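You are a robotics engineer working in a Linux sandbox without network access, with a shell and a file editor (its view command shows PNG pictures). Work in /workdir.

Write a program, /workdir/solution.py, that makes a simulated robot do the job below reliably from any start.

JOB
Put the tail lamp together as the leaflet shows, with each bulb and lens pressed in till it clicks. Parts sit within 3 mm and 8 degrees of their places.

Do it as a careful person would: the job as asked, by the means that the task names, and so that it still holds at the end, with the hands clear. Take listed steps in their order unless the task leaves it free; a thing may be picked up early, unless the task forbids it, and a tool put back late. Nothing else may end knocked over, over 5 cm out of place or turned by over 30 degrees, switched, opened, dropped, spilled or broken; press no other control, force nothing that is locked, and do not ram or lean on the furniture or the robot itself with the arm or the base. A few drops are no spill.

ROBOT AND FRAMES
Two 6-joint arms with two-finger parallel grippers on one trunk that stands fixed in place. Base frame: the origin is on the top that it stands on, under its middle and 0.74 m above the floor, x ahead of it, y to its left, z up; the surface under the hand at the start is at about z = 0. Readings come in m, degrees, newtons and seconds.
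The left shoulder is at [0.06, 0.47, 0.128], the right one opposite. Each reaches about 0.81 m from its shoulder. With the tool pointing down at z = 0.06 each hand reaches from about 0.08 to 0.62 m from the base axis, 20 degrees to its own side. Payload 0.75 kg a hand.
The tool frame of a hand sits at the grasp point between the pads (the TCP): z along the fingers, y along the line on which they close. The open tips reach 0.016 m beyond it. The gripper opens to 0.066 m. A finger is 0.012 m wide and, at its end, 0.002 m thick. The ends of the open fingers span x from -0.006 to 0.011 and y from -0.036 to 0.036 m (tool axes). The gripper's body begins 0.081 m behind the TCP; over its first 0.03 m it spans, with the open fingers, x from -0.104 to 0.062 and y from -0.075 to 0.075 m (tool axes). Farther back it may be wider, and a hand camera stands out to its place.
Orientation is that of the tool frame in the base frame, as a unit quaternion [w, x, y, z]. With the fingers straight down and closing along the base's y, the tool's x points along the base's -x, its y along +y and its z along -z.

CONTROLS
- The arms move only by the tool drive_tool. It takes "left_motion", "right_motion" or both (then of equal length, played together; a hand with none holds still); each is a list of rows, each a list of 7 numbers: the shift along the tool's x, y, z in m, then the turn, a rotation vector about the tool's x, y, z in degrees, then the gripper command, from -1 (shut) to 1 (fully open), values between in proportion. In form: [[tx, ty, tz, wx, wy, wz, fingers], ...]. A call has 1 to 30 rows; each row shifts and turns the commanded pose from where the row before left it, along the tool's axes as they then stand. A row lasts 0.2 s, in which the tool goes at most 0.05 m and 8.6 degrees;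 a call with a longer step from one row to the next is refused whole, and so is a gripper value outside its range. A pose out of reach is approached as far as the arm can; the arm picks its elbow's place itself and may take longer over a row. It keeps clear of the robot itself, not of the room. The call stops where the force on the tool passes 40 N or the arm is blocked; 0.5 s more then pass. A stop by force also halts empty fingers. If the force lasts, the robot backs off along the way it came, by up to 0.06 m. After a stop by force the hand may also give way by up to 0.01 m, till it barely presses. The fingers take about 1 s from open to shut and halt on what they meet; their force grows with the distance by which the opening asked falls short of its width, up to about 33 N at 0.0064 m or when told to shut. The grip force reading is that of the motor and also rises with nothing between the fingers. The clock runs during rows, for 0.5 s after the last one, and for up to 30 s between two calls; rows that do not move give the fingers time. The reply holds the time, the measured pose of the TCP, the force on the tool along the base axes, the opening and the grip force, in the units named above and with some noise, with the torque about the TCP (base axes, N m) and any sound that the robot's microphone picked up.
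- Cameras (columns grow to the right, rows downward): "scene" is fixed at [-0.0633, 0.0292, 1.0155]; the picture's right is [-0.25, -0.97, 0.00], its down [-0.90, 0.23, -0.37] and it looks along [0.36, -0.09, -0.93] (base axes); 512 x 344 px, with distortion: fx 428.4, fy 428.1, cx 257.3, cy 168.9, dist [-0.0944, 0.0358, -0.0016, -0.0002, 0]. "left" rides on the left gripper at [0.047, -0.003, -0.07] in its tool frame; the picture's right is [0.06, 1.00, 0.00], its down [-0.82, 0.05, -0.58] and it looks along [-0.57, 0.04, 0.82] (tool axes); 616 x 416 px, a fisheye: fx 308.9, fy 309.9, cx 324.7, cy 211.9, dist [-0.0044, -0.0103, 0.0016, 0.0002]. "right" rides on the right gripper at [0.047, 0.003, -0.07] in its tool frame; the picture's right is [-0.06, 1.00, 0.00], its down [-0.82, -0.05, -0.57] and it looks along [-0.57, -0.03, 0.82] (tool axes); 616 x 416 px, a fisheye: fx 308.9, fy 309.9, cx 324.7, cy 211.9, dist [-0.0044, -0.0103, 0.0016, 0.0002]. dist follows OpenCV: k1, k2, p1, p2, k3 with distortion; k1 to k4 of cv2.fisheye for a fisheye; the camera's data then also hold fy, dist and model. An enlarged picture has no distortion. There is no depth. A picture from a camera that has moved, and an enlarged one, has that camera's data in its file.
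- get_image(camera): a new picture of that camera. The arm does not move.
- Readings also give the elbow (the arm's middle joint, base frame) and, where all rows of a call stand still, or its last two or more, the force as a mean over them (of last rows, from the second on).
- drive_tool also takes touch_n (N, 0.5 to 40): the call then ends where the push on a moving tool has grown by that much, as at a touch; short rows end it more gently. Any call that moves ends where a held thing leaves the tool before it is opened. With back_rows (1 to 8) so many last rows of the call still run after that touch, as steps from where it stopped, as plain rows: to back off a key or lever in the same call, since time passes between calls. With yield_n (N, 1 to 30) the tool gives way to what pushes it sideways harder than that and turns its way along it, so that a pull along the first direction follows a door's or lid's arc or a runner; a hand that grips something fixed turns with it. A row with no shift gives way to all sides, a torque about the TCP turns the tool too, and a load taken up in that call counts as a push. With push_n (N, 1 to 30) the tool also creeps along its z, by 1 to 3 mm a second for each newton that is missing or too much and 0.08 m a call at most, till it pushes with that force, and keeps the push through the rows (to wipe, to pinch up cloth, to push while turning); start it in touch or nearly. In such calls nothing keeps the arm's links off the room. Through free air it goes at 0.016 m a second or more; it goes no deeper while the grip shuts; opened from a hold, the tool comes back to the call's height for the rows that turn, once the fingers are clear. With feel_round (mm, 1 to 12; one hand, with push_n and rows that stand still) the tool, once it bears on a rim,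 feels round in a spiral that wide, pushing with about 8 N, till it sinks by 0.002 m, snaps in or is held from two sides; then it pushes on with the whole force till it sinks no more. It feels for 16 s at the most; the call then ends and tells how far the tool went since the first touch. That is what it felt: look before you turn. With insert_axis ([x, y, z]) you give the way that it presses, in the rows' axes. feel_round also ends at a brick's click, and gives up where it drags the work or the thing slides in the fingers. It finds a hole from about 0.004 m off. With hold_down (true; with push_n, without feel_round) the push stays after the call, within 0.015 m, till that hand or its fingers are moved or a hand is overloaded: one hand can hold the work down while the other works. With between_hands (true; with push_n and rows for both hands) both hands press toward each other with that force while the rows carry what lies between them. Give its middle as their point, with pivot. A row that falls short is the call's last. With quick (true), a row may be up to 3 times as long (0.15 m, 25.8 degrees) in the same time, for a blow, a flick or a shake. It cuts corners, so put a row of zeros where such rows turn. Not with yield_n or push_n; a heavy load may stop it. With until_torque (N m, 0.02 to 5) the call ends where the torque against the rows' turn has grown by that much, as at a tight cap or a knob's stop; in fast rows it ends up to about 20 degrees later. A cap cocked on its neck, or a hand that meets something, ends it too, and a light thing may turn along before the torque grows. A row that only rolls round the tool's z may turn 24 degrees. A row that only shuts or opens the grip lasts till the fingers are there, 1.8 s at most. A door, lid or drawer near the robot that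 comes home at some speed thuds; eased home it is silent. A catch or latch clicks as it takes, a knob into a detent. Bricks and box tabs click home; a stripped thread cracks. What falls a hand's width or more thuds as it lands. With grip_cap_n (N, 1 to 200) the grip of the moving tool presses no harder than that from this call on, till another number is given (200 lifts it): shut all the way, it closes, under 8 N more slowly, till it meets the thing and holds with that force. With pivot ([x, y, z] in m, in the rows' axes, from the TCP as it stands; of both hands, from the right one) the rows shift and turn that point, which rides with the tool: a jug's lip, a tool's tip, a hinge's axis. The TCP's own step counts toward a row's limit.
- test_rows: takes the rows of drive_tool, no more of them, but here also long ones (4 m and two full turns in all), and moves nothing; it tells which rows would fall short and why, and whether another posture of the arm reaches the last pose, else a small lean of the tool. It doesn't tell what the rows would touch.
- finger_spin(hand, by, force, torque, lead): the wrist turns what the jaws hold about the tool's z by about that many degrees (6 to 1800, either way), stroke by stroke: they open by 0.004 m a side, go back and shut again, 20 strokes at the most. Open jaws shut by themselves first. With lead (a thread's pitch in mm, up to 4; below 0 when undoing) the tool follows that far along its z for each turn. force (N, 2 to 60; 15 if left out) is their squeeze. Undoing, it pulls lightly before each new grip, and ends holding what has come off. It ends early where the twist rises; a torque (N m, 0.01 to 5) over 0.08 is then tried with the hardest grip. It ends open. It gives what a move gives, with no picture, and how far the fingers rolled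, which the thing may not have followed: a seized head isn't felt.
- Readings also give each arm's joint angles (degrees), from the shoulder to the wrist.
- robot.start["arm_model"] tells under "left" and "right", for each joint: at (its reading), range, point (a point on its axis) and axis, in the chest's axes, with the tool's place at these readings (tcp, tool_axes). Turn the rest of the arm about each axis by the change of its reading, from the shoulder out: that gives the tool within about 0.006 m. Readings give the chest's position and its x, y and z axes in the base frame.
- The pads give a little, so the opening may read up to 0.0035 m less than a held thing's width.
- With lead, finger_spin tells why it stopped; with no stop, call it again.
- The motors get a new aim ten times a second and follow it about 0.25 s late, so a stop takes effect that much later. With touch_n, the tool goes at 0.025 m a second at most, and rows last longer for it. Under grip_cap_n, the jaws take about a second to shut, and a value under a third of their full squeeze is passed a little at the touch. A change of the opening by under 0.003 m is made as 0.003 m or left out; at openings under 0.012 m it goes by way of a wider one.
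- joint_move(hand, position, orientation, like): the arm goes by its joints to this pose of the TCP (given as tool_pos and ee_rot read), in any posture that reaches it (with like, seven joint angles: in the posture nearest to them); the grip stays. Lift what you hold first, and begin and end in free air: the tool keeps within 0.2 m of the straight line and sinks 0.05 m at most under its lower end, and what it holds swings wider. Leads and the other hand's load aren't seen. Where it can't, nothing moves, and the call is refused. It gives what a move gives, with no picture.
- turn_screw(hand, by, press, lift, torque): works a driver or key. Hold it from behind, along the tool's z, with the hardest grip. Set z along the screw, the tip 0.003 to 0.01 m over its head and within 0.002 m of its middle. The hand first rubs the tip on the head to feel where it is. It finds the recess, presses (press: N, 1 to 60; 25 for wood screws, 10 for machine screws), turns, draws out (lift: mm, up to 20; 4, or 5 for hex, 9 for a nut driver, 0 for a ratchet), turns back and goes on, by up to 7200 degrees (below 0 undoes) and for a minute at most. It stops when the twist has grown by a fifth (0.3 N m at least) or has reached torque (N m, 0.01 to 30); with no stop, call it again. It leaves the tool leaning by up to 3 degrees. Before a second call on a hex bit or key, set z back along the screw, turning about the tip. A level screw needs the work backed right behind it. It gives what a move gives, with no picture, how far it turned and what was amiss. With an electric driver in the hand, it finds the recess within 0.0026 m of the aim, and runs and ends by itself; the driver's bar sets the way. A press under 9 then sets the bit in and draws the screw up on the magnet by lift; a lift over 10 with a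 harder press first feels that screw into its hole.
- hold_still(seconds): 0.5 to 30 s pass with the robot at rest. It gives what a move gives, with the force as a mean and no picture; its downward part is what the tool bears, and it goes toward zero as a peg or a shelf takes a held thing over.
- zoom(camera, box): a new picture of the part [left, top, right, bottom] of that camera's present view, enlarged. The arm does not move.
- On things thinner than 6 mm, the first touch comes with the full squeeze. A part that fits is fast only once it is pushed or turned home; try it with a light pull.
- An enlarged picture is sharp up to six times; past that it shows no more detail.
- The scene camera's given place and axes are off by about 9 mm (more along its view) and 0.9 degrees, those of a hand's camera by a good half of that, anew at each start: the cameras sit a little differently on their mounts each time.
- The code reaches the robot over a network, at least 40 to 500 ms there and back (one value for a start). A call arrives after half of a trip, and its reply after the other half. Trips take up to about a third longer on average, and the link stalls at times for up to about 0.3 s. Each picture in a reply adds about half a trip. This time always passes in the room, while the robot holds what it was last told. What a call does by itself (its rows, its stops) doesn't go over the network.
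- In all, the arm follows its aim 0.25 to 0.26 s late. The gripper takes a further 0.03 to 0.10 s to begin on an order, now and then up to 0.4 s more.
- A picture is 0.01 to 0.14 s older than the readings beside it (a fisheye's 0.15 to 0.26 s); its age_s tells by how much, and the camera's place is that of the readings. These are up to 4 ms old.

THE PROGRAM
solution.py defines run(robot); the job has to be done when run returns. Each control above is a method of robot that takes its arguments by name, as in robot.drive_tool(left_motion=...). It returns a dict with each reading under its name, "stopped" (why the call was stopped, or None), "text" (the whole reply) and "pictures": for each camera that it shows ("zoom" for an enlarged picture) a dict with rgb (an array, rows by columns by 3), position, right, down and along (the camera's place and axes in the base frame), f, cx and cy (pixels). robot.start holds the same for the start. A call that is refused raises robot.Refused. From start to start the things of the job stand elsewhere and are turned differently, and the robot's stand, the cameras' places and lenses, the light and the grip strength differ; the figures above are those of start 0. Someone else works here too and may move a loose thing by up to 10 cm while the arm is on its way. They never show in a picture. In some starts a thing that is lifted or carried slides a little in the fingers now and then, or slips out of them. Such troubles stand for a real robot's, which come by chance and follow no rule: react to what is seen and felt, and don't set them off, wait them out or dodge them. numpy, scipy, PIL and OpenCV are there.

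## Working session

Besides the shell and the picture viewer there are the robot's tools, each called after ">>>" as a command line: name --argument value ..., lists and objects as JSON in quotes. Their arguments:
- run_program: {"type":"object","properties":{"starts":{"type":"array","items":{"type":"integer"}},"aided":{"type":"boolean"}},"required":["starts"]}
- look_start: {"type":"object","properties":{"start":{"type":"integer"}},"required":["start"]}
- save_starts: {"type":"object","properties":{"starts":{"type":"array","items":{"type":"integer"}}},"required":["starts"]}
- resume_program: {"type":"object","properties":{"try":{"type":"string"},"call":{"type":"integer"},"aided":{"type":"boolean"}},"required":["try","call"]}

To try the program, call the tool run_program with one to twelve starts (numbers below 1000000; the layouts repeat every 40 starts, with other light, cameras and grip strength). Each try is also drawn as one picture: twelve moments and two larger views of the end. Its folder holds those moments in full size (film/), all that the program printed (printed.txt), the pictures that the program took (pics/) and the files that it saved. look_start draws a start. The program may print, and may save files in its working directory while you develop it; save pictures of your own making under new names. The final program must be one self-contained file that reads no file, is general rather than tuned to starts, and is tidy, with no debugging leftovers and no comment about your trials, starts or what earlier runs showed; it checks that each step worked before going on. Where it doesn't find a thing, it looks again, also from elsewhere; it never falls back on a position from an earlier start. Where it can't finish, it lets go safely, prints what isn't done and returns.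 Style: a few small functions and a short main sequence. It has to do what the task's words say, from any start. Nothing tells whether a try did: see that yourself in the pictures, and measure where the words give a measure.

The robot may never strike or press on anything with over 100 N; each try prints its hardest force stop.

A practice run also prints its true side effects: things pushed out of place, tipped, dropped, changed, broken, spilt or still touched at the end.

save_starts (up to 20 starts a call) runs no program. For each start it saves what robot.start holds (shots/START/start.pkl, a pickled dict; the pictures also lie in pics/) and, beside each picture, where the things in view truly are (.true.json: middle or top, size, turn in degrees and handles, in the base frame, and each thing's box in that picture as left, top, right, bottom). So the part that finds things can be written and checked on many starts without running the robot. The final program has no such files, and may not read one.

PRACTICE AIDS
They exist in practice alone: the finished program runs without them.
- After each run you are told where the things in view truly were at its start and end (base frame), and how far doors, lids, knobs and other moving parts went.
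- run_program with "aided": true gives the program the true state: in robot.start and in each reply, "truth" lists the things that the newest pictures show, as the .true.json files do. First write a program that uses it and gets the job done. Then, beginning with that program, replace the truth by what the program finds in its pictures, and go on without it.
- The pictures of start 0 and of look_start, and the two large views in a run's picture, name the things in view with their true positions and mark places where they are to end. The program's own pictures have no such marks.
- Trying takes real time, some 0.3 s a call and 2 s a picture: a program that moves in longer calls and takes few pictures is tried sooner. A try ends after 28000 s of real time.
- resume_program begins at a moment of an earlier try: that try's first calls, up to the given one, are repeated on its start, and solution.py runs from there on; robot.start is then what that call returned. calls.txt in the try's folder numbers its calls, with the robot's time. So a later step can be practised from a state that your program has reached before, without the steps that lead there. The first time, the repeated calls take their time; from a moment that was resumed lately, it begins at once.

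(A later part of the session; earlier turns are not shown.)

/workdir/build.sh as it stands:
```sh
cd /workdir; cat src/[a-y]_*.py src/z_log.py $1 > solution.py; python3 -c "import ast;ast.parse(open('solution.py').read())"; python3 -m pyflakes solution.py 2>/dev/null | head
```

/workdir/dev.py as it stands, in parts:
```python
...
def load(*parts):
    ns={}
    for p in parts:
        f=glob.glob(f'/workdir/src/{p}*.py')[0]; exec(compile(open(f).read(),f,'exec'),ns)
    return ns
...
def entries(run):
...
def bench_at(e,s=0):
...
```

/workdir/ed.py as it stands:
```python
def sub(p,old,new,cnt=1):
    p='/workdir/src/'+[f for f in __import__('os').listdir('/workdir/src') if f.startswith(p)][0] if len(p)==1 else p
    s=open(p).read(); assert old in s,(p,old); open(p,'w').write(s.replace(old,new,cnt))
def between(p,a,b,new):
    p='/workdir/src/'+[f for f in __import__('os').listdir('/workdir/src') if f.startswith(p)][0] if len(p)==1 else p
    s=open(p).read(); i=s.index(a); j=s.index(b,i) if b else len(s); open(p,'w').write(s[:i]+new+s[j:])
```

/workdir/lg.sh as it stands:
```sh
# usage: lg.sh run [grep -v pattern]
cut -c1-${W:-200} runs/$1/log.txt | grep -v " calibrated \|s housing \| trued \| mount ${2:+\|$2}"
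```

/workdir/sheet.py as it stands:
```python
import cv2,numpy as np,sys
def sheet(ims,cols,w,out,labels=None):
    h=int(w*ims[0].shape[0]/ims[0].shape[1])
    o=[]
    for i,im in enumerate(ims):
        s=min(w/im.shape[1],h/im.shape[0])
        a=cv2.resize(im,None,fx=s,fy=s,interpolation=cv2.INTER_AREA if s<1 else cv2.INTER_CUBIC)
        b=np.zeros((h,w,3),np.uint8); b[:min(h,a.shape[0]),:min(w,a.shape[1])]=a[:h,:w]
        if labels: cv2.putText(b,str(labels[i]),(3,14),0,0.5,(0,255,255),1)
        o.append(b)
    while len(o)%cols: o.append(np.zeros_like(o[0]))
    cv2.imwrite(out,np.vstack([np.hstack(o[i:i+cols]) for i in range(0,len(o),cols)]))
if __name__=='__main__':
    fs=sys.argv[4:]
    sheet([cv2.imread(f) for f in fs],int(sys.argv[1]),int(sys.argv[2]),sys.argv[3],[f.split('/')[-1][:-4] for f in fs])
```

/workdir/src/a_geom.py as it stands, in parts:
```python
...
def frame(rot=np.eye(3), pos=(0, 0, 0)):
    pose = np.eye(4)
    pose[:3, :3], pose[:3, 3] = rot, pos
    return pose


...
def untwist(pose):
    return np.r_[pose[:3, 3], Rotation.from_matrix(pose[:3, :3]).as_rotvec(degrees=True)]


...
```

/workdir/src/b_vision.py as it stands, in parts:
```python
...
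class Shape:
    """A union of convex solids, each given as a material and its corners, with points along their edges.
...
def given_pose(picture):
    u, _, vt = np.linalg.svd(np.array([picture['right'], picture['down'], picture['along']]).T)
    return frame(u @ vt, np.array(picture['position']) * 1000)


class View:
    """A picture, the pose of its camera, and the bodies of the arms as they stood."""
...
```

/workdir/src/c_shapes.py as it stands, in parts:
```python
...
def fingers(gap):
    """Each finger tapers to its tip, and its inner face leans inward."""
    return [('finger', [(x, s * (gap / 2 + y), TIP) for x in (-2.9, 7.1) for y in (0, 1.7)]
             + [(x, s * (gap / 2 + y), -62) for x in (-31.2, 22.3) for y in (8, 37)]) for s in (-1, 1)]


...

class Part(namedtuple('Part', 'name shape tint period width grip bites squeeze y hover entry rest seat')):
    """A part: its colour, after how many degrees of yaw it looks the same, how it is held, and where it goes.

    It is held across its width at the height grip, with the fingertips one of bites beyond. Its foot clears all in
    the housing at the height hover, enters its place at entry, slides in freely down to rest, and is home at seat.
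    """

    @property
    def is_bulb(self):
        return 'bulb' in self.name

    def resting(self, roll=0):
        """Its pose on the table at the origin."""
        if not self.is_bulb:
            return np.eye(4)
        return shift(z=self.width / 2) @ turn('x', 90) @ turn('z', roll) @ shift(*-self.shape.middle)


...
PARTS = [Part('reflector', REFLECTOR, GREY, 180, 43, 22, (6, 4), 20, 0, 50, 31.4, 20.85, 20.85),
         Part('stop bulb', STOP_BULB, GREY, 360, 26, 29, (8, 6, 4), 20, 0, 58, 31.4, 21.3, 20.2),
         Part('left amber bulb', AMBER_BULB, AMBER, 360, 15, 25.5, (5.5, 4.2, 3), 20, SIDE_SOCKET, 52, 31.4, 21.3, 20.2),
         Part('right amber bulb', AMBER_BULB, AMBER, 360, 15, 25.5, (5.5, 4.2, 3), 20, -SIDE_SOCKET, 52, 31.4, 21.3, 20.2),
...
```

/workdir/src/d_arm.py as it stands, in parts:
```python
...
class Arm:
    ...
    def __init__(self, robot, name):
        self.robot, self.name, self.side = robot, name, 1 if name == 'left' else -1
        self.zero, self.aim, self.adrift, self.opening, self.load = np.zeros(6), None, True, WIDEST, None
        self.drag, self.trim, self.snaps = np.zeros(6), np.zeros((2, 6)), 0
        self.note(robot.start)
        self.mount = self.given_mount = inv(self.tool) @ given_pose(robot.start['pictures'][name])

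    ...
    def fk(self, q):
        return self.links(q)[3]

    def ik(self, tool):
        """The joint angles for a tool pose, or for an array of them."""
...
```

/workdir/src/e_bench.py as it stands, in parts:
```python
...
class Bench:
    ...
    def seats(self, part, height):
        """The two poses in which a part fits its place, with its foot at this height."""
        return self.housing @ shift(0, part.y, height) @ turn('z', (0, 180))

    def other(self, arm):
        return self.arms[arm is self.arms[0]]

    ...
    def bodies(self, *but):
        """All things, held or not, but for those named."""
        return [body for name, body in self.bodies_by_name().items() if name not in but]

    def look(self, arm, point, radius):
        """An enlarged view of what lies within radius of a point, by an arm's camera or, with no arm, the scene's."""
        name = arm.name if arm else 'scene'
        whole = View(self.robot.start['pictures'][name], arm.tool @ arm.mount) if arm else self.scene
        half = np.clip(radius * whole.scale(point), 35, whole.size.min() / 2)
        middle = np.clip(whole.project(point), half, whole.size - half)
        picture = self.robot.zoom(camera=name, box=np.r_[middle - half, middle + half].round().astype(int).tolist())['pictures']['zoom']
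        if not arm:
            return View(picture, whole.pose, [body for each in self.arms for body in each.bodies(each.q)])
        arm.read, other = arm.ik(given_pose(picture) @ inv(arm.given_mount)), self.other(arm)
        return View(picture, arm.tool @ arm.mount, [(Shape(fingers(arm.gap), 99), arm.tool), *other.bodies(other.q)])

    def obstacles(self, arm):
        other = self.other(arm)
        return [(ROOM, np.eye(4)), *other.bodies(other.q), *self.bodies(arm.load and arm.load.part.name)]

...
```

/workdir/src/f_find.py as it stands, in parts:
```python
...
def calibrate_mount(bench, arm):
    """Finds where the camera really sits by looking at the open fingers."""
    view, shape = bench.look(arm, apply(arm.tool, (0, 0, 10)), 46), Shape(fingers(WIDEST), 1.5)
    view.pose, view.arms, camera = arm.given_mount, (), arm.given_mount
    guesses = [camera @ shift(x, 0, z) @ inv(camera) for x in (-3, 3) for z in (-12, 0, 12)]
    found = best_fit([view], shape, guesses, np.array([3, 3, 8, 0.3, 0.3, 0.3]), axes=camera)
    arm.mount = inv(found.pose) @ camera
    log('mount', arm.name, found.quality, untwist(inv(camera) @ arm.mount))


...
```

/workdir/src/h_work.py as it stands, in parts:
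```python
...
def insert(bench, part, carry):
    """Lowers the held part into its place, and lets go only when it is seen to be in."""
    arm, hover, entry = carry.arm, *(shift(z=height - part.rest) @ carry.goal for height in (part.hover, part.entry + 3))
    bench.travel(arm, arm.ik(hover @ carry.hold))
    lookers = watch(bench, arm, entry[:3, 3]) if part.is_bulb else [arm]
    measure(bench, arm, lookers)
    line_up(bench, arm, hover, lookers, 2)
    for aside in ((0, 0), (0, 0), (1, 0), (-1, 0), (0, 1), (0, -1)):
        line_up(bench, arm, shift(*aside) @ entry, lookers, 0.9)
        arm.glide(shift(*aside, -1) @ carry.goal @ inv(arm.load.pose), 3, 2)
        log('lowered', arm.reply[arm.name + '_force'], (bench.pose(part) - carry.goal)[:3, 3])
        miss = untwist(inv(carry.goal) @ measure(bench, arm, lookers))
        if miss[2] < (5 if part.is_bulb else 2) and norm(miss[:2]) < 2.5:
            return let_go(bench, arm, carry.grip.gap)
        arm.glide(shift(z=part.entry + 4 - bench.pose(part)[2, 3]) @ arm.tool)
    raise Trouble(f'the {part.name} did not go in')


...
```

```bash
cd /workdir && cat > t33.py <<'E'
import os; os.environ['PARTS']='a b c d e f g'
from dev import *
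for run in ('018_start6','018_start29'):
  L=entries(run)
  b=bench_at([e for e in L if e['tag'][0]=='surveyed'][0])
  last={}; n=0
  for e in L:
    if e['tag'][0]=='moved': last[e['tag'][1]]=e
    elif e['arms'] and e['views'] and e['tag'][0] in('housing','measured','pregrasp','spot'):
        for k,a in enumerate(b.arms):
            m=last.get(a.name)
            if m and int(m['line'].split()[0])==int(e['line'].split()[0])-1:
                r=e['arms'][k][0]-e['zeros'][k]
                A,B=a.fk(m['read']),a.fk(r); n+=1
                if n<32: print(e['line'][:22].ljust(22),a.name[0],m['read'].round(),'tool',untwist(inv(A)@B),'base',(B-A)[:3,3])
E
python3 t33.py; ls runs/018_start6 runs/018_start6/pics | head -20; cat runs/018_start6/pics/$(ls runs/018_start6/pics | grep json | sed -n 30p)
```

```text
10 17s housing left 0. l [63. 22. 66.  0. 93. 62.] tool [-0.14  0.01  0.04  0.    0.02  0.03] base [ 0.14  0.01 -0.04]
12 22s housing left 0. l [ 46.   4. 106.  20.  55. -52.] tool [ 0.95  1.18 -0.07 -0.03  0.12 -0.01] base [ 1.14  0.93 -0.33]
14 29s housing left 0. l [ 64.  48.  30.  -3. 109. 139.] tool [ 0.74 -0.65 -0.31 -0.05 -0.01  0.02] base [ 0.45 -0.91  0.19]
17 39s housing left 0. l [ 71.   9. 102. -28.  62. -94.] tool [1.11 0.54 0.14 0.09 0.07 0.08] base [ 1.08 -0.48  0.39]
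19 44s housing left 0. l [ 63.  48.  33.  -0. 107. -29.] tool [ 0.4   1.29  0.19 -0.    0.15  0.04] base [ 1.29  0.4  -0.21]
22 54s housing right 0 r [ 65.  38.  37.   0. 105.  64.] tool [ 0.14 -0.02 -0.03  0.07 -0.02  0.06] base [-0.14 -0.02  0.03]
24 59s housing right 0 r [ 51.  13.  95.  19.  58. -48.] tool [ 1.87  0.18 -0.54  0.13 -0.14  0.12] base [-0.14 -1.94 -0.22]
26 67s housing right 0 r [ 74.  43.  41. -17.  96. 145.] tool [0.24 1.08 0.47 0.15 0.01 0.13] base [ 1.07  0.51 -0.23]
29 76s housing right 0 r [ 73.  21.  86. -26.  69. -99.] tool [ 1.32  1.52  0.21  0.12 -0.06  0.15] base [ 1.29 -1.51  0.4 ]
31 82s housing right 0 r [ 73.  46.  40. -17.  94. -35.] tool [ 1.65  0.58  0.08  0.11 -0.08  0.06] base [-0.1  -1.75  0.04]
45 130s spot left indi r [ 29.   2. 107.  16.  89.  25.] tool [-0.15  0.36 -0.42  0.09  0.04 -0.04] base [0.3  0.32 0.37]
48 134s spot right ind r [20. 21. 80. 21. 92. 47.] tool [-0.47  0.73 -0.57  0.12 -0.03  0.05] base [0.92 0.29 0.38]
51 138s spot stop lens r [ 67.   7. 100.  26.  71.  88.] tool [-0.46  0.49 -0.2   0.18  0.08  0.07] base [ 0.68  0.18 -0.  ]
54 142s spot reflector r [ 44.  31.  65.  20.  70. 128.] tool [ 0.13  1.82 -0.3   0.12  0.02  0.1 ] base [1.83 0.05 0.25]
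58 150s spot stop bulb l [ 59.   1. 110.  22.  79.  55.] tool [-0.31  0.21 -0.31  0.05  0.04  0.04] base [0.4  0.23 0.15]
63 161s spot left ambe l [ 52.   9. 101. -16.  74. -77.] tool [1.   1.08 0.12 0.12 0.14 0.12] base [ 1.47 -0.01  0.15]
68 170s spot right amb l [ 39.   3. 109. -11.  82. -46.] tool [0.4  1.24 0.03 0.   0.13 0.12] base [1.22 0.43 0.03]
74 187s spot reflector r [ 60.  50.  30. -15. 101. -96.] tool [ 2.12  1.16  0.35  0.2  -0.05  0.04] base [ 1.39 -2.    0.23]
92 217s measured refle r [ 61.  47.  45.   5.  89. 147.] tool [ 0.29  1.69  0.06  0.15 -0.02  0.11] base [ 1.66  0.39 -0.2 ]
94 219s measured refle r [ 61.  47.  44.   6.  90. 147.] tool [ 0.12  1.78 -0.39  0.18  0.08  0.07] base [1.8  0.2  0.23]
101 228s measured refl r [ 60.  47.  47.   6.  87. 147.] tool [ 0.49  1.94 -0.2   0.07  0.13  0.15] base [1.92 0.58 0.04]
108 237s measured refl r [ 60.  47.  46.   6.  87. 147.] tool [ 0.26  1.91 -0.07  0.13 -0.05 -0.02] base [ 1.89  0.35 -0.1 ]
115 246s measured refl r [ 61.  48.  46.   6.  88. 147.] tool [ 0.32  1.84 -0.24  0.15  0.    0.03] base [1.84 0.41 0.08]
118 249s measured refl r [ 60.  48.  45.   6.  88. 147.] tool [ 0.11  1.63 -0.4   0.1   0.08  0.1 ] base [1.65 0.18 0.23]
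120 252s measured refl r [ 60.  47.  48.   6.  86. 147.] tool [ 0.2   1.67  0.1   0.12 -0.04  0.07] base [ 1.64  0.29 -0.24]
128 262s measured refl r [ 60.  46.  48.   6.  86. 147.] tool [ 0.24  1.48 -0.21  0.17  0.05  0.09] base [1.49 0.3  0.09]
135 271s measured refl r [ 60.  46.  49.   6.  85. 147.] tool [ 0.18  1.68 -0.15  0.09  0.01  0.03] base [1.68 0.26 0.01]
142 280s measured refl r [ 60.  46.  50.   6.  85. 147.] tool [ 0.05  1.69 -0.31  0.26 -0.09  0.08] base [1.71 0.12 0.15]
149 289s measured refl r [ 60.  46.  48.   6.  85. 147.] tool [ 0.16  1.9   0.09  0.15 -0.   -0.03] base [ 1.88  0.26 -0.24]
151 292s measured refl r [ 60.  46.  50.   6.  84. 147.] tool [ 0.17  1.71 -0.42  0.17  0.11  0.01] base [1.73 0.22 0.29]
159 302s measured refl r [ 60.  45.  51.   7.  83. 147.] tool [ 0.23  1.75 -0.05  0.06  0.08 -0.03] base [ 1.73  0.3  -0.08]
10 16s housing left 0. l [72. 27. 56.  0. 97. 72.] tool [ 0.01  0.22 -0.09 -0.04 -0.07  0.11] base [-0.01  0.22  0.09]
12 20s housing left 0. l [ 55.   8. 100.  16.  58. -41.] tool [ 0.87 -0.98 -0.44 -0.04 -0.12  0.06] base [-0.98  0.96  0.17]
14 27s housing left 0. l [ 65.  44.  33.   3. 105. 154.] tool [-0.82 -0.73  0.1  -0.13 -0.    0.09] base [ 0.76  0.79 -0.14]
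17 37s housing left 0. l [  73.   19.   85.  -17.   74. -103.] tool [-0.19 -1.69  0.01 -0.15 -0.02  0.12] base [-0.17  1.7  -0.01]
19 41s housing left 0. l [ 66.  43.  41.   3.  99. -25.] tool [ 1.06 -0.63 -0.12 -0.04 -0.14  0.12] base [-0.59  1.08  0.18]
22 50s housing right 0 r [67. 19. 69. -0. 92. 67.] tool [-0.05 -0.05  0.31  0.09 -0.02 -0.11] base [ 0.05 -0.05 -0.31]
24 55s housing right 0 r [ 56.   1. 110.  12.  51. -42.] tool [ 0.03 -1.96  0.58 -0.08 -0.1  -0.15] base [ 1.98  0.2  -0.47]
26 62s housing right 0 r [ 71.  45.  35.  -8. 108. 145.] tool [ 1.45 -0.45 -0.03 -0.01 -0.12 -0.08] base [-0.78  1.29 -0.25]
29 71s housing right 0 r [ 74.  12.  96. -22.  66. -98.] tool [ 1.03 -2.19  0.16 -0.03 -0.06 -0.14] base [1.02 2.18 0.3 ]
31 76s housing right 0 r [ 70.  47.  34.  -6. 107. -21.] tool [-0.46 -2.   -0.05  0.06 -0.03 -0.08] base [2.   0.45 0.05]
45 123s spot right ind r [ 41. -17. 127.   7.  86.  25.] tool [-0.21 -0.46 -0.32  0.12 -0.03 -0.06] base [ 0.41 -0.37  0.26]
48 125s spot left indi r [ 48.  -2. 113.   8.  86.  31.] tool [-0.44 -0.51 -0.24  0.09  0.   -0.08] base [ 0.6  -0.36  0.1 ]
51 127s spot stop lens r [33. 12. 94. 13. 88. 47.] tool [ 0.31 -0.09 -0.23  0.08 -0.01 -0.12] base [-0.24 -0.02  0.32]
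54 130s spot left ambe r [42. 30. 69. 18. 77. 98.] tool [ 0.92 -0.2   0.22  0.1  -0.13  0.05] base [-0.65  0.72  0.08]
60 143s spot right amb l [ 67. -12. 125.  22.  78.  60.] tool [-0.02  0.04 -0.15  0.07  0.04  0.13] base [0.08 0.03 0.13]
65 152s spot reflector l [ 52.  -1. 112. -16.  80. -64.] tool [ 0.57 -1.09  0.19 -0.03 -0.08  0.04] base [-0.66  1.05  0.08]
68 156s spot stop bulb l [ 74. -11. 123.   3.  91.  -2.] tool [ 0.68 -0.71  0.01 -0.05 -0.1   0.05] base [-0.83  0.44  0.29]
73 164s spot reflector l [37. 10. 98.  1. 95. -8.] tool [ 0.51 -0.33 -0.13  0.02 -0.12  0.1 ] base [-0.52  0.07  0.33]
85 182s measured refle l [ 66.  39.  58.   3.  85. -26.] tool [ 0.8  -0.66 -0.31 -0.14 -0.11  0.05] base [-0.61  0.81  0.36]
87 184s measured refle l [ 66.  40.  58.   3.  85. -26.] tool [ 0.96 -0.75 -0.15 -0.06 -0.05  0.09] base [-0.7   0.98  0.21]
90 187s measured refle l [ 66.  40.  60.   3.  82. -26.] tool [ 0.88 -1.07  0.06 -0.1  -0.02  0.11] base [-1.05  0.91  0.01]
94 191s measured refle l [ 66.  40.  60.   3.  82. -26.] tool [ 1.02 -0.8  -0.06 -0.08  0.    0.04] base [-0.77  1.04  0.13]
101 198s measured refl l [ 66.  40.  59.   3.  82. -26.] tool [ 0.91 -1.13  0.12 -0.08  0.    0.  ] base [-1.11  0.94 -0.05]
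103 201s measured refl l [ 66.  41.  61.   2.  80. -26.] tool [ 0.87 -1.09 -0.1  -0.07 -0.03  0.16] base [-1.06  0.89  0.17]
108 208s spot stop bul l [ 75. -12. 124.   3.  90.  -2.] tool [ 0.73 -0.86  0.17  0.07  0.01  0.12] base [-1.02  0.49  0.17]
132 258s spot stop bul r [ 66.  42.  46. -21.  87. -99.] tool [ 1.09 -2.54 -0.35 -0.02 -0.06 -0.1 ] base [1.5  2.21 0.79]
151 295s spot stop bul r [ 48.  42.  47.  18.  85. 108.] tool [ 0.88 -0.16  0.15  0.07 -0.09 -0.05] base [-0.57  0.69  0.14]
176 339s spot stop bul r [ 48.  42.  47.  18.  85. 108.] tool [ 0.89 -0.47 -0.04  0.12 -0.11 -0.  ] base [-0.82  0.49  0.32]
194 374s spot stop bul r [  65.   36.   58.  -20.   76. -112.] tool [ 0.7  -2.37  0.13  0.02 -0.09 -0.1 ] base [0.67 2.37 0.19]
215 414s spot stop bul l [ 44.  52.  27.  23. 102.  92.] tool [-0.73 -0.17 -0.26 -0.03  0.02  0.08] base [ 0.68  0.4  -0.05]
235 456s spot stop bul r [ 48.  42.  46.  18.  85. 108.] tool [ 0.8   0.15  0.19 -0.09 -0.1  -0.02] base [-0.27  0.79  0.07]
runs/018_start6:
calls.txt
film
film.png
log.pkl
log.txt
pics
printed.txt
solution.py

runs/018_start6/pics:
000_left.json
000_left.png
000_right.json
000_right.png
000_scene.json
000_scene.png
003_zoom.json
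003_zoom.png
007_zoom.json
{"position": [0.1242, -0.0659, 0.2319], "right": [0.5327, 0.8462, -0.0109], "down": [0.835, -0.5232, 0.1706], "along": [0.1386, -0.1, -0.9853], "f": 300.0, "cx": 314.0, "cy": 316.8, "age_s": 0.23}
```

```bash
cd /workdir && cat > t33.py <<'E'
import os; os.environ['PARTS']='a b c d e f g'
from dev import *
class R: pass
D=[];M=[]
for s in range(40):
    r=R(); r.start=pickle.load(open(f'shots/{s}/start.pkl','rb')); b=Bench(r)
    for a in b.arms:
        j=np.delete(r.start[a.name+'_joint angles'],2)
        A=a.fk(a.read); J=a.fk(j); C=given_pose(r.start['pictures'][a.name])
        D.append(untwist(A@inv(frame(J[:3,:3]))) - np.r_[J[:3,3],0,0,0]); M.append(np.r_[(inv(A)@C)[:3,3],(inv(J)@C)[:3,3]])
D=np.array(D);M=np.array(M)
print(D[:8]); print(D[::2].mean(0),D[::2].std(0),D[1::2].mean(0),D[1::2].std(0))
print(M[::2].mean(0),M[::2].std(0)); print(M[1::2].mean(0),M[1::2].std(0))
print([k for k in r.start if k!='pictures'])
E
python3 t33.py
```

```text
[[-0.17  0.59  0.16 -0.01  0.02  0.06]
 [-0.03 -0.2  -0.11 -0.07 -0.13 -0.07]
 [ 0.22  0.25  0.06 -0.06 -0.04  0.07]
 [ 0.52 -0.7   0.22 -0.06 -0.08 -0.07]
 [-0.03  0.19  0.08 -0.02 -0.02 -0.03]
 [-0.11 -0.56  0.52  0.01 -0.   -0.05]
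 [-0.06  0.25  0.28 -0.05 -0.05 -0.01]
 [ 0.07 -0.67  0.16 -0.04 -0.05 -0.16]]
[-0.12  0.29  0.15  0.01 -0.03  0.  ] [0.26 0.18 0.32 0.05 0.05 0.06] [-0.21 -0.42  0.09 -0.02 -0.05 -0.04] [0.27 0.23 0.27 0.04 0.06 0.06]
[ 47.15  -2.9  -69.64  47.31  -2.62 -69.76] [0.56 0.54 0.16 0.59 0.54 0.33]
[ 47.07   2.7  -69.38  47.34   2.34 -69.42] [0.78 0.78 0.74 0.84 0.84 0.76]
['stopped', 'text', 'time_s', 'left_tool_pos', 'left_ee_rot', 'left_force', 'left_wrist_torque', 'left_finger_gap', 'left_finger_force', 'left_joint angles', 'left_elbow', 'right_tool_pos', 'right_ee_rot', 'right_force', 'right_wrist_torque', 'right_finger_gap', 'right_finger_force', 'right_joint angles', 'right_elbow', 'chest position', 'chest axes', 'arm_model']
```

```bash
cd /workdir && python3 - <<'E'
from ed import *
sub('e',"""        arm.read, other = arm.ik(given_pose(picture) @ inv(arm.given_mount)), self.other(arm)
        return View(picture, arm.tool @ arm.mount, [(Shape(fingers(arm.gap), 99), arm.tool), *other.bodies(other.q)])""",
"""        other = self.other(arm)
        return View(picture, whole.pose, [(Shape(fingers(arm.gap), 99), arm.tool), *other.bodies(other.q)])""")
sub('d',"self.mount = self.given_mount = inv","self.mount = inv")
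sub('f',"""    view.pose, view.arms, camera = arm.given_mount, (), arm.given_mount
""","""    view.pose, view.arms, camera = arm.mount, (), arm.mount
""")
sub('c',"hover entry rest seat","hover entry release seat")
sub('c',"slides in freely down to rest, and is home at seat","may be let go at release, and is home at seat")
sub('c',"58, 31.4, 21.3, 20.2","58, 31.4, 25, 20.2")
sub('c',"52, 31.4, 21.3, 20.2","52, 31.4, 23.5, 20.2",2)
import re
for f in ('src/g_plan.py','src/h_work.py'):
    s=open(f).read(); s=re.sub(r'part\.rest\b','part.release',s); open(f,'w').write(s)
sub('h',"bench.seats(part, part.release)[0] @ top","bench.seats(part, part.seat + 1)[0] @ top")
sub('h',"part.entry + 3))","part.entry + 4))")
sub('h',"if miss[2] < (5 if part.is_bulb else 2) and","if miss[2] < 2.5 and")
E
sh build.sh; (python3 t18.py 6 29 0 1 > a.txt &  python3 t18.py 2 4 11 14 >b.txt; wait; cat a.txt b.txt)
```

```text
6 r0>0:2 | l25>65:23 | l35>55:18 | l45>45:20 | l40>40:15 | r25>25:4 | r0>0:0 4
29 l0>0:2 | l25>65:24 | l30>60:19 | r0>0:26 r40>50:19 | r0>0:0 | r5>5:0 | r15>15:1 6
0 l0>0:2 | l25>65:24 | l[21]0>0:35 l40>50:19 | l[48]0>0:36 r35>55:19 | r0>0:0 | r25>25:4 | r0>0:0 10
1 l0>0:2 | l25>65:27 | l40>50:18 | l10>10:28 r35>55:19 | r5>5:1 | l25>25:5 | r0>0:0 5
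2 l0>0:2 | l25>65:23 | l0>0:26 l40>50:19 | l0>0:26 r40>50:19 | r0>0:0 | r20>20:5 | r0>0:0 8
4 l0>0:2 | l0>0:28 l25>65:25 | l0>0:28 l30>60:21 | r40>50:23 | r0>0:0 | r35>35:9 | r10>10:1 9
11 l0>0:2 | l17>17:32 l25>65:23 | l30>60:19 | l5>5:27 r40>50:19 | r0>0:0 | r20>20:3 | r0>0:0 9
14 l0>0:2 | l0>0:26 l25>65:23 | l50>40:19 | l0>0:26 r35>55:19 | r5>5:0 | r25>25:5 | r10>10:1 11
```

>>> run_program --starts '[6,29,1,2]' --aided true

```text
start 6: the program ran to its end; ended at 609 s after 298 calls; force stops 0; side effects: none; picture: runs/019_start6/film.png
truly, at the start (base frame, m): lamp reflector middle [0.404, -0.013, 0.013], turned 151.0 degrees; stop bulb middle [0.15, 0.165, 0.013], turned 176.0 degrees; amber bulb middle [0.336, 0.317, 0.008], turned 126.0 degrees; amber bulb middle [0.364, 0.212, 0.008], turned 16.0 degrees; stop lens middle [0.12, -0.066, 0.023], turned -114.0 degrees; indicator lens middle [0.273, -0.278, 0.02], turned 162.0 degrees; indicator lens middle [0.403, -0.243, 0.02], turned 160.0 degrees; leaflet middle [0.576, 0.036, 0.133], turned -89.0 degrees
truly, at the end (base frame, m): lamp reflector middle [0.315, 0.029, 0.033], turned -90.0 degrees; stop bulb middle [0.432, 0.033, 0.013], turned 95.0 degrees; amber bulb middle [0.336, 0.317, 0.008], turned 126.0 degrees; amber bulb middle [0.364, 0.212, 0.008], turned 16.0 degrees; stop lens middle [0.12, -0.066, 0.023], turned -114.0 degrees; indicator lens middle [0.273, -0.278, 0.02], turned 162.0 degrees; indicator lens middle [0.403, -0.243, 0.02], turned 160.0 degrees
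Not done: stop bulb, left amber bulb, right amber bulb, stop lens, left indicator lens, right indicator lens (could not put the stop bulb in).

start 29: the program ran to its end; ended at 1103 s after 750 calls; force stops 0; side effects: none; picture: runs/019_start29/film.png
truly, at the start (base frame, m): lamp reflector middle [0.301, 0.288, 0.013], turned -161.0 degrees; stop bulb middle [0.098, 0.292, 0.013], turned -162.0 degrees; amber bulb middle [0.057, 0.222, 0.008], turned 168.0 degrees; amber bulb middle [0.388, -0.068, 0.008], turned -90.0 degrees; stop lens middle [0.319, -0.234, 0.023], turned 172.0 degrees; indicator lens middle [0.162, -0.34, 0.02], turned -84.0 degrees; indicator lens middle [0.196, -0.26, 0.02], turned 91.0 degrees; leaflet middle [0.527, -0.031, 0.133], turned -90.0 degrees
truly, at the end (base frame, m): lamp reflector middle [0.265, -0.02, 0.033], turned 92.0 degrees; stop bulb middle [0.265, -0.02, 0.043], turned 90.0 degrees; amber bulb middle [0.265, 0.068, 0.039], turned 90.0 degrees; amber bulb middle [0.265, -0.108, 0.039], turned -90.0 degrees; stop lens middle [0.371, -0.121, 0.023], turned -120.0 degrees; indicator lens middle [0.162, -0.34, 0.02], turned -84.0 degrees; indicator lens middle [0.196, -0.26, 0.02], turned 91.0 degrees
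319 536s TROUBLE stop lens stopped in row 5 (right hand): the held thing left the tool; the commanded pose is now the measured one
392 627s TROUBLE stop lens could not see how the stop lens sits in the hand
456 712s TROUBLE stop lens could not see how the stop lens sits in the hand
519 794s TROUBLE stop lens could not see how the stop lens sits in the hand
586 881s TROUBLE stop lens could not see how the stop lens sits in the hand
650 965s TROUBLE stop lens could not see how the stop lens sits in the hand
690 1020s TROUBLE stop lens could not see how the stop lens sits in the hand
736 1081s TROUBLE stop lens could not see how the stop lens sits in the hand
Not done: stop lens, left indicator lens, right indicator lens (could not put the stop lens in).

start 1: the program ran to its end; ended at 728 s after 459 calls; force stops 0; side effects: none; picture: runs/019_start1/film.png
truly, at the start (base frame, m): lamp reflector middle [0.384, 0.334, 0.013], turned -135.0 degrees; stop bulb middle [0.071, 0.261, 0.013], turned 142.0 degrees; amber bulb middle [0.389, 0.236, 0.008], turned 72.0 degrees; amber bulb middle [0.158, 0.066, 0.008], turned 4.0 degrees; stop lens middle [0.199, -0.352, 0.023], turned -149.0 degrees; indicator lens middle [0.472, -0.3, 0.02], turned 79.0 degrees; indicator lens middle [0.108, 0.0, 0.02], turned 34.0 degrees; leaflet middle [0.544, 0.023, 0.133], turned -95.0 degrees
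truly, at the end (base frame, m): lamp reflector middle [0.315, 0.03, 0.033], turned 88.0 degrees; amber bulb middle [0.315, 0.118, 0.039], turned 90.0 degrees; amber bulb middle [0.315, -0.058, 0.039], turned -90.0 degrees; stop lens middle [0.315, 0.03, 0.049], turned 90.0 degrees; indicator lens middle [0.315, -0.058, 0.046], turned -90.0 degrees; indicator lens middle [0.315, 0.118, 0.046], turned 89.0 degrees

start 2: the program ran to its end; ended at 795 s after 506 calls; force stops 0; side effects: none; picture: runs/019_start2/film.png
truly, at the start (base frame, m): lamp reflector middle [0.124, 0.259, 0.013], turned -47.0 degrees; stop bulb middle [0.381, 0.427, 0.013], turned -87.0 degrees; amber bulb middle [0.409, 0.197, 0.008], turned -39.0 degrees; amber bulb middle [0.425, 0.048, 0.008], turned 122.0 degrees; stop lens middle [0.409, -0.332, 0.023], turned 54.0 degrees; indicator lens middle [0.426, -0.042, 0.02], turned -73.0 degrees; indicator lens middle [0.272, -0.356, 0.02], turned -158.0 degrees; leaflet middle [0.578, 0.058, 0.133], turned -91.0 degrees
truly, at the end (base frame, m): lamp reflector middle [0.315, 0.03, 0.033], turned -91.0 degrees; stop bulb middle [0.315, 0.03, 0.043], turned 89.0 degrees; amber bulb middle [0.315, 0.118, 0.039], turned 90.0 degrees; amber bulb middle [0.315, -0.058, 0.039], turned -89.0 degrees; stop lens middle [0.315, 0.03, 0.049], turned 90.0 degrees; indicator lens middle [0.315, 0.118, 0.046], turned -90.0 degrees; indicator lens middle [0.315, -0.058, 0.046], turned -90.0 degrees
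281 476s TROUBLE right amber bulb the right amber bulb is not where it was
```

View /workdir/runs/019_start1/film.png

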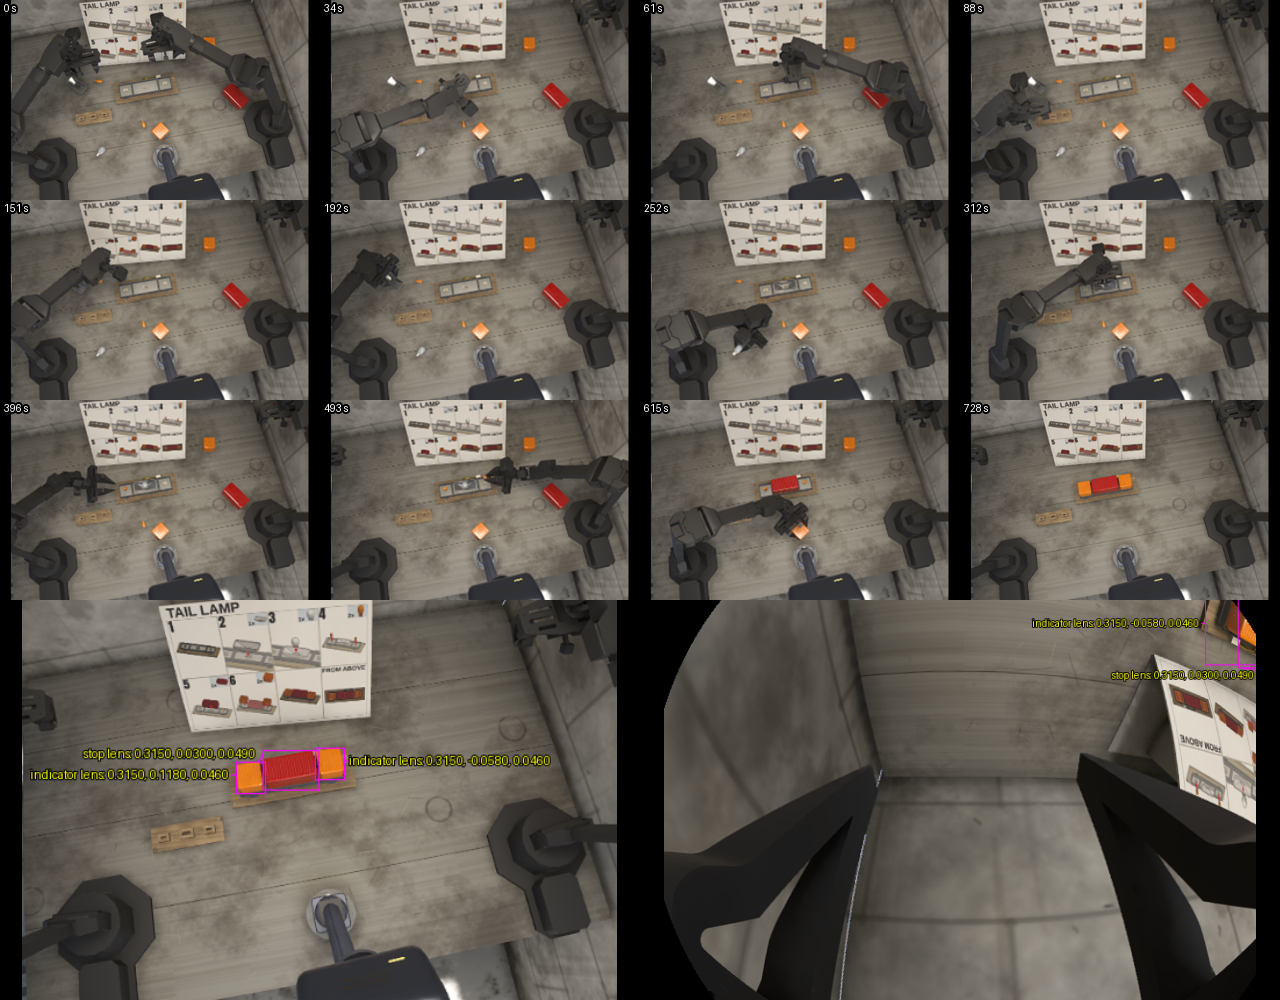

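```bash
cd /workdir && W=170 sh lg.sh 019_start1 'spot\|examined' | tail -n +3
```

```text
43 91s scanned
71 172s surveyed
74 174s plan reflector left True 1.55 0 0 [320.3  26.6  20.9]
77 182s pregrasp reflector 0.96 0.95 [-0.7 -0.7  0.1 -0.3 -0.1 -0. ]
82 190s gripped reflector 42.4 18.6 [-1.1  0.5 -0.4 -0.1 -0.1  0.2]
85 196s measured reflector 0.92 [-0.1  0.9 -0.3 -0.2 -0.3 -0.1] [-2.5  1.7 49.8 -0.4 -0.3 -0.3] TRUE [313.  32.  63.] 90.0 0 [0.049, 0.076]
87 198s measured reflector 0.93 [-0.4 -0.4  0.4  0.2 -0.2 -0. ] [-1.3  0.4 51.1  0.5 -0.1 -0.1] TRUE [314.  30.  63.] 90.0 1 [0.05, 0.077]
94 206s measured reflector 0.88 [ 0.1  0.4 -0.6  0.1 -0.5  0.1] [ 0.5  0.9 33.8  0.2 -0.6  0. ] TRUE [315.  31.  47.] 90.0 1 [0.033, 0.06]
100 212s measured reflector 0.87 [ 0.4 -0.3  0.4  0.1  1.  -0.1] [ 0.4 -0.1 35.5  0.2  0.8 -0.1] TRUE [316.  30.  48.] 90.0 1 [0.034, 0.061]
101 215s lowered [3.2, -6.4, 3.6] [ 0.5  0.1 -0.2]
102 215s measured reflector 0.9 [-0.6  0.   0.1  0.2  0.6  0.2] [-0.1  0.1 20.7  0.2  0.6  0.1] TRUE [315.  30.  33.] 90.0 0 [0.02, 0.046]
105 219s in place reflector 0.88 [ 0.   0.1  0.2  0.1 -0.3  0.2] TRUE [315.  30.  33.] 90.0 0 [0.02, 0.046]
110 227s plan stop bulb left True 31.37 55 35 [320.3  26.6  25. ]
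113 239s pregrasp stop bulb 0.76 0.74 [ 0.7  0.8  0.6  0.9 -0.4  0.5]
121 250s gripped stop bulb 24.1 19.2 [-0.3 -0.3  1.1  0.1 -0.3 -0.1]
127 266s measured stop bulb 0.81 [-2.2  0.3 -0.7  0.4  2.8 -3.7] [-0.4  0.8 59.3  0.7  2.4 -3.1] TRUE [316.  30.  82.] 82.0 1 [0.059, 0.106]
131 270s measured stop bulb 0.86 [ 0.7  1.5  0.2  3.2 -0.5 -0.9] [ 0.1  1.3 57.9  3.3 -0.4 -1.1] TRUE [315.  29.  81.] 84.0 3 [0.057, 0.104]
139 278s measured stop bulb 0.82 [ 0.  -0.9 -0.5 -1.8  0.7 -0.2] [ 0.1 -1.7 35.8 -2.1  0.7 -0.2] TRUE [315.  29.  59.] 85.0 5 [0.034, 0.083]
143 281s measured stop bulb 0.87 [ 0.8 -1.5  0.7 -2.8 -2.5 -2.5] [ 1.4 -1.6 36.1 -2.7 -2.6 -2.7] TRUE [316.  29.  59.] 85.0 4 [0.035, 0.083]
149 287s measured stop bulb 0.79 [ 0.9  0.5 -0.4  0.4 -2.4 -1.7] [ 0.9  0.6 35.4  0.3 -2.3 -1.8] TRUE [316.  29.  59.] 88.0 0 [0.036, 0.082]
155 292s measured stop bulb 0.82 [-0.4 -0.2  0.2 -0.3  1.9 -2.5] [-0.4 -0.4 35.4 -0.5  2.  -2.4] TRUE [315.  29.  58.] 90.0 3 [0.035, 0.082]
156 294s lowered [0.8, -2.4, -0.1] [ 0.4  0.9 -1.6]
158 294s measured stop bulb 0.81 [-0.2 -1.   0.2 -1.5 -0.3 -0.9] [ 0.2 -0.1 23.6 -1.5 -0.5 -1.2] TRUE [315.  30.  47.] 92.0 1 [0.023, 0.07]
163 306s in place stop bulb 0.91 [ 0.2  0.   0.  -0.1  1.3 -0.5] TRUE [315.  30.  44.] 89.0 0 [0.021, 0.067]
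171 317s press 4 [0.2, -1.1, 7.1] [-0.5 -0.2 -0. ] 0
172 318s told drive_tool ['heard: snap']
172 318s press 8 [-0.5, 0.2, 9.8] [-0.2 -0.1  0.9] 1
175 321s in place stop bulb 0.94 [ 0.4 -0.  -0.8 -0.2  0.6 -0.8] TRUE [315.  30.  43.] 89.0 0 [0.02, 0.066]
180 328s plan left amber bulb left True 15.78 40 50 [320.8 114.6  23.5]
183 335s pregrasp left amber bulb 0.87 0.89 [-0.1  0.   0.   0.2  0.2 -0. ]
194 349s gripped left amber bulb 13.9 19.3 [-0.2  0.6 -1.2 -0.1 -0.2  0. ]
199 360s measured left amber bulb 0.84 [-0.7  0.1 -0.7  1.2  0.6  4.2] [ 1.8 88.1 52.6  1.1  0.3  4.5] TRUE [317. 118.  71.] 94.0 1 [0.052, 0.09]
205 366s measured left amber bulb 0.83 [ 0.3  0.1  0.2 -0.1 -0.2  0.9] [ 1.1 88.5 52.7 -0.  -0.5  0.8] TRUE [316. 118.  71.] 90.0 1 [0.052, 0.091]
210 370s measured left amber bulb 0.89 [-0.6  0.7 -0.   0.9  0.8  1.1] [-1.  88.9 35.3  0.8  0.9  1.1] TRUE [315. 118.  54.] 89.0 2 [0.035, 0.073]
218 378s measured left amber bulb 0.84 [ 0.4 -0.9  0.  -0.8 -0.2 -0.8] [ 0.5 86.8 35.3 -0.9 -0.4 -0.8] TRUE [316. 117.  54.] 88.0 2 [0.035, 0.073]
226 386s measured left amber bulb 0.84 [-0.1  0.1 -0.  -0.2 -0.4 -0.3] [ 0.7 87.9 36.6 -0.3 -0.6 -0.3] TRUE [316. 118.  55.] 89.0 1 [0.036, 0.075]
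227 388s lowered [-0.8, -0.1, 4.0] [ 0.2  0.6 -1.8]
229 388s measured left amber bulb 0.83 [-0.5  0.5 -0.1  1.   1.1 -1.3] [-0.2 89.2 21.6  1.5  0.3 -2.1] TRUE [315. 118.  40.] 88.0 1 [0.021, 0.059]
234 400s in place left amber bulb 0.93 [ 2.2  0.3 -0.8  1.  -0.9 -0. ] TRUE [315. 118.  40.] 90.0 0 [0.021, 0.059]
242 410s press 4 [-0.9, 1.8, 7.2] [-1.7 -1.3  0.5] 0
243 412s told drive_tool ['heard: snap']
243 412s press 8 [-0.1, -0.4, 11.5] [-0.6 -2.3 -0.6] 1
246 415s in place left amber bulb 0.94 [ 2.1  0.2 -2.1  0.3 -0.9  0.1] TRUE [315. 118.  39.] 90.0 0 [0.02, 0.058]
251 421s plan right amber bulb left False 29.92 10 10 [207.3 157.2   8. ]
254 430s pregrasp right amber bulb 0.96 0.94 [ 0.4  0.1  0.1 -0.   0.2 -0.1]
260 438s gripped right amber bulb 13.9 18.8 [-0.1 -0.   0.4  0.  -0.   0.2]
271 459s plan right amber bulb right True 22.42 25 65 [319.7 -61.5  23.5]
275 473s pregrasp right amber bulb 0.93 0.9 [ 1.7 -1.2 -1.2  0.3 -0.2  0.1]
283 484s gripped right amber bulb 13.9 18.1 [ 0.1  0.4  0.3 -0.2  0.3  0.2]
289 499s measured right amber bulb 0.88 [-0.1  0.9  0.3  0.2 -0.7  0.4] [   1.6  -90.4   56.1   -0.7    0.1 -179.7] TRUE [317. -60.  75.] -90.0 1 [0.056, 0.094]
292 501s measured right amber bulb 0.91 [-0.6  0.1  0.  -1.  -0.7 -0.9] [  1.1 -88.7  52.7   0.8  -1.6 179.2] TRUE [316. -59.  71.] -90.0 1 [0.052, 0.09]
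299 507s measured right amber bulb 0.87 [ 0.2 -0.  -0.3  0.3  0.4  0.5] [  -0.3  -87.9   34.9    0.7   -0.4 -179.5] TRUE [315. -57.  55.] -90.0 1 [0.036, 0.074]
300 510s lowered [0.3, -0.6, -1.8] [-0.2 -0.2 -2.4]
302 510s measured right amber bulb 0.86 [ 0.1 -0.7  0.9  0.1  0.4  0.3] [  -0.3  -87.5   22.     0.9   -0.7 -179.3] TRUE [315. -58.  40.] -90.0 1 [0.021, 0.059]
307 524s in place right amber bulb 0.93 [ 1.  -0.1  0.8 -0.2 -3.1 -0.1] TRUE [315. -58.  40.] -90.0 0 [0.021, 0.059]
311 530s press 4 [1.5, 2.9, 6.8] [-0.3  1.2  0.4] 0
312 531s told drive_tool ['heard: snap']
312 531s press 8 [-0.6, -3.1, 8.1] [ 0.4 -0.1  1.1] 1
315 534s in place right amber bulb 0.92 [ 1.2  0.2  0.1  0.3 -2.7  0.3] TRUE [315. -58.  39.] -90.0 0 [0.02, 0.058]
318 537s plan stop lens right True 1.16 5 5 [320.3  26.6  28. ]
321 540s pregrasp stop lens 0.91 0.92 [ 0.3 -0.1  0.2 -0.1  0.  -0.1]
326 548s gripped stop lens 55.9 33.3 [ 0.1 -0.3  0.3 -0.  -0.2 -0.1]
329 554s measured stop lens 0.89 [-0.6  0.2  0.4  0.3 -0.   0.2] [-3.3  1.  80.2  0.4 -0.   0.6] TRUE [312.  31. 103.] 91.0 0 [0.08, 0.126]
336 561s measured stop lens 0.89 [ 0.4 -0.   0.2  0.1  0.  -0.1] [ 0.8 -0.  76.2  0.  -0.1 -0.1] TRUE [316.  30.  99.] 90.0 0 [0.075, 0.122]
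339 564s measured stop lens 0.92 [ 0.1  0.  -0.4 -0.   0.   0. ] [-0.1  0.5 50.4  0.   0.1  0. ] TRUE [315.  30.  73.] 90.0 0 [0.05, 0.097]
340 567s lowered [7.3, 11.1, 6.4] [-0.1  0.5 -0.4]
341 567s measured stop lens 0.93 [ 0.1  0.  -0.   0.1 -0.1  0. ] [ 0.   0.5 27.6 -0.  -0.1 -0.1] TRUE [315.  30.  50.] 90.0 0 [0.027, 0.074]
346 578s in place stop lens 0.85 [ 0.4 -0.3  2.   0.  -0.2  0.4] TRUE [315.  30.  50.] 90.0 0 [0.027, 0.073]
354 589s press 4 [4.0, -6.8, 11.2] [-0.6 -0.4 -1. ] 0
355 590s press 8 [-4.9, 7.6, 8.1] [-0.7 -0.4 -1. ] 0
356 592s press 12 [3.6, -7.7, 17.1] [-0.8 -0.4 -0.8] 0
357 593s press 16 [2.2, -3.3, 19.3] [-0.7 -0.3 -0.7] 0
358 595s told drive_tool ['heard: snap']
358 595s press 20 [-1.8, 4.5, 20.5] [-0.5 -0.1  0.1] 1
361 598s in place stop lens 0.84 [ 0.5 -0.4  1.2 -0.5 -0.8  0.2] TRUE [315.  30.  49.] 90.0 0 [0.026, 0.072]
364 600s plan left indicator lens left True 5.47 30 30 [320.8 114.6  28. ]
367 604s pregrasp left indicator lens 0.95 0.93 [-0.  -0.2  0.4 -0.  -0.   0.2]
375 615s gripped left indicator lens 55.9 33.1 [-0.3 -0.1  0.2  0.3  0.1 -0. ]
378 620s measured left indicator lens 0.94 [ 0.1 -0.3  0.8 -0.2  0.2  0.1] [   1.    88.1   85.4    0.7   -0.4 -179.9] TRUE [316. 118. 104.] 90.0 0 [0.084, 0.123]
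380 622s measured left indicator lens 0.93 [-0.7  0.1 -0.2  0.2  0.  -0.2] [ -0.1  88.2  82.4   0.2   0.3 179.7] TRUE [315. 118. 101.] 90.0 1 [0.081, 0.121]
387 630s measured left indicator lens 0.94 [-0.   0.2 -0.5 -0.5  0.1  0.3] [   0.5   87.1   36.2    0.3    0.4 -179.9] TRUE [315. 117.  56.] 90.0 0 [0.036, 0.075]
394 637s measured left indicator lens 0.94 [ 0.8  0.1 -0.1  0.3 -0.1 -0.1] [ -0.   88.3  36.8   0.2   0.5 179.9] TRUE [315. 118.  56.] 90.0 1 [0.036, 0.076]
395 639s lowered [-4.3, 3.3, 3.7] [-0.3  0.1 -0.7]
396 639s measured left indicator lens 0.93 [-0.2  0.1  0.7  0.  -0.1 -0.1] [ -0.1  88.   28.   -0.3  -0.1 179.2] TRUE [315. 118.  47.] 89.0 0 [0.027, 0.066]
400 646s in place left indicator lens 0.86 [-0.1  0.1  1.7 -0.  -0.6 -0.3] TRUE [315. 118.  47.] 89.0 0 [0.027, 0.066]
408 656s press 4 [-6.3, 8.6, 7.6] [-0.3  1.  -1.2] 0
409 658s press 8 [-3.7, 3.7, 12.0] [-0.4  1.1 -1.1] 0
410 659s told drive_tool ['heard: snap']
410 659s press 12 [-3.0, 3.9, 16.5] [-0.3  1.2 -0.5] 1
413 662s in place left indicator lens 0.88 [-0.3 -0.3  0.6 -0.9 -0.  -0.2] TRUE [315. 118.  46.] 89.0 0 [0.026, 0.065]
417 668s plan right indicator lens right True 0.0 0 0 [319.7 -61.5  28. ]
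420 672s pregrasp right indicator lens 0.94 0.94 [-0.2 -0.1  0.1 -0.6  0.   0. ]
430 685s gripped right indicator lens 55.9 32.9 [ 0.1 -0.8  0.2  0.1 -0.1  0. ]
433 694s measured right indicator lens 0.8 [-0.5 -1.2  0.3 -1.   1.2  0.3] [ -2.7 -91.5  81.7  -2.2   1.6   0.2] TRUE [313. -60. 101.] -90.0 1 [0.081, 0.121]
436 697s measured right indicator lens 0.85 [ 0.1 -0.2  0.8  0.1  0.3  0.1] [  0.6 -89.   81.9   0.2   0.3  -0. ] TRUE [316. -59. 101.] -90.0 2 [0.08, 0.122]
438 699s measured right indicator lens 0.79 [ 0.9  0.1 -1.1  0.6 -1.7 -0.4] [  0.4 -88.3  35.3   0.5  -1.7  -0.4] TRUE [315. -58.  55.] -90.0 2 [0.034, 0.076]
439 701s lowered [3.9, 6.0, 3.1] [-0.1 -0.4 -1.3]
440 701s measured right indicator lens 0.88 [ 0.4  0.3  0.3 -0.8 -0.3 -0.3] [  0.3 -88.2  26.9  -1.1  -0.3  -0.6] TRUE [315. -58.  47.] -90.0 1 [0.027, 0.067]
444 707s in place right indicator lens 0.9 [ 0.3 -0.1  0.5  0.1  0.5  0.1] TRUE [315. -58.  47.] -90.0 0 [0.027, 0.066]
452 718s press 4 [-2.3, -4.8, 6.1] [0.4 0.1 0.4] 0
453 719s press 8 [3.1, 3.1, 12.8] [0.3 0.2 0.5] 0
454 720s press 12 [2.2, 4.1, 14.5] [0.3 0.1 0.5] 0
455 721s told drive_tool ['heard: snap']
455 721s press 16 [-0.6, -2.3, 16.6] [ 0.5 -0.1  1.3] 1
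458 724s in place right indicator lens 0.88 [ 0.3  0.2 -0.1  0.3 -0.1 -0.1] TRUE [315. -58.  46.] -90.0 0 [0.026, 0.065]
```

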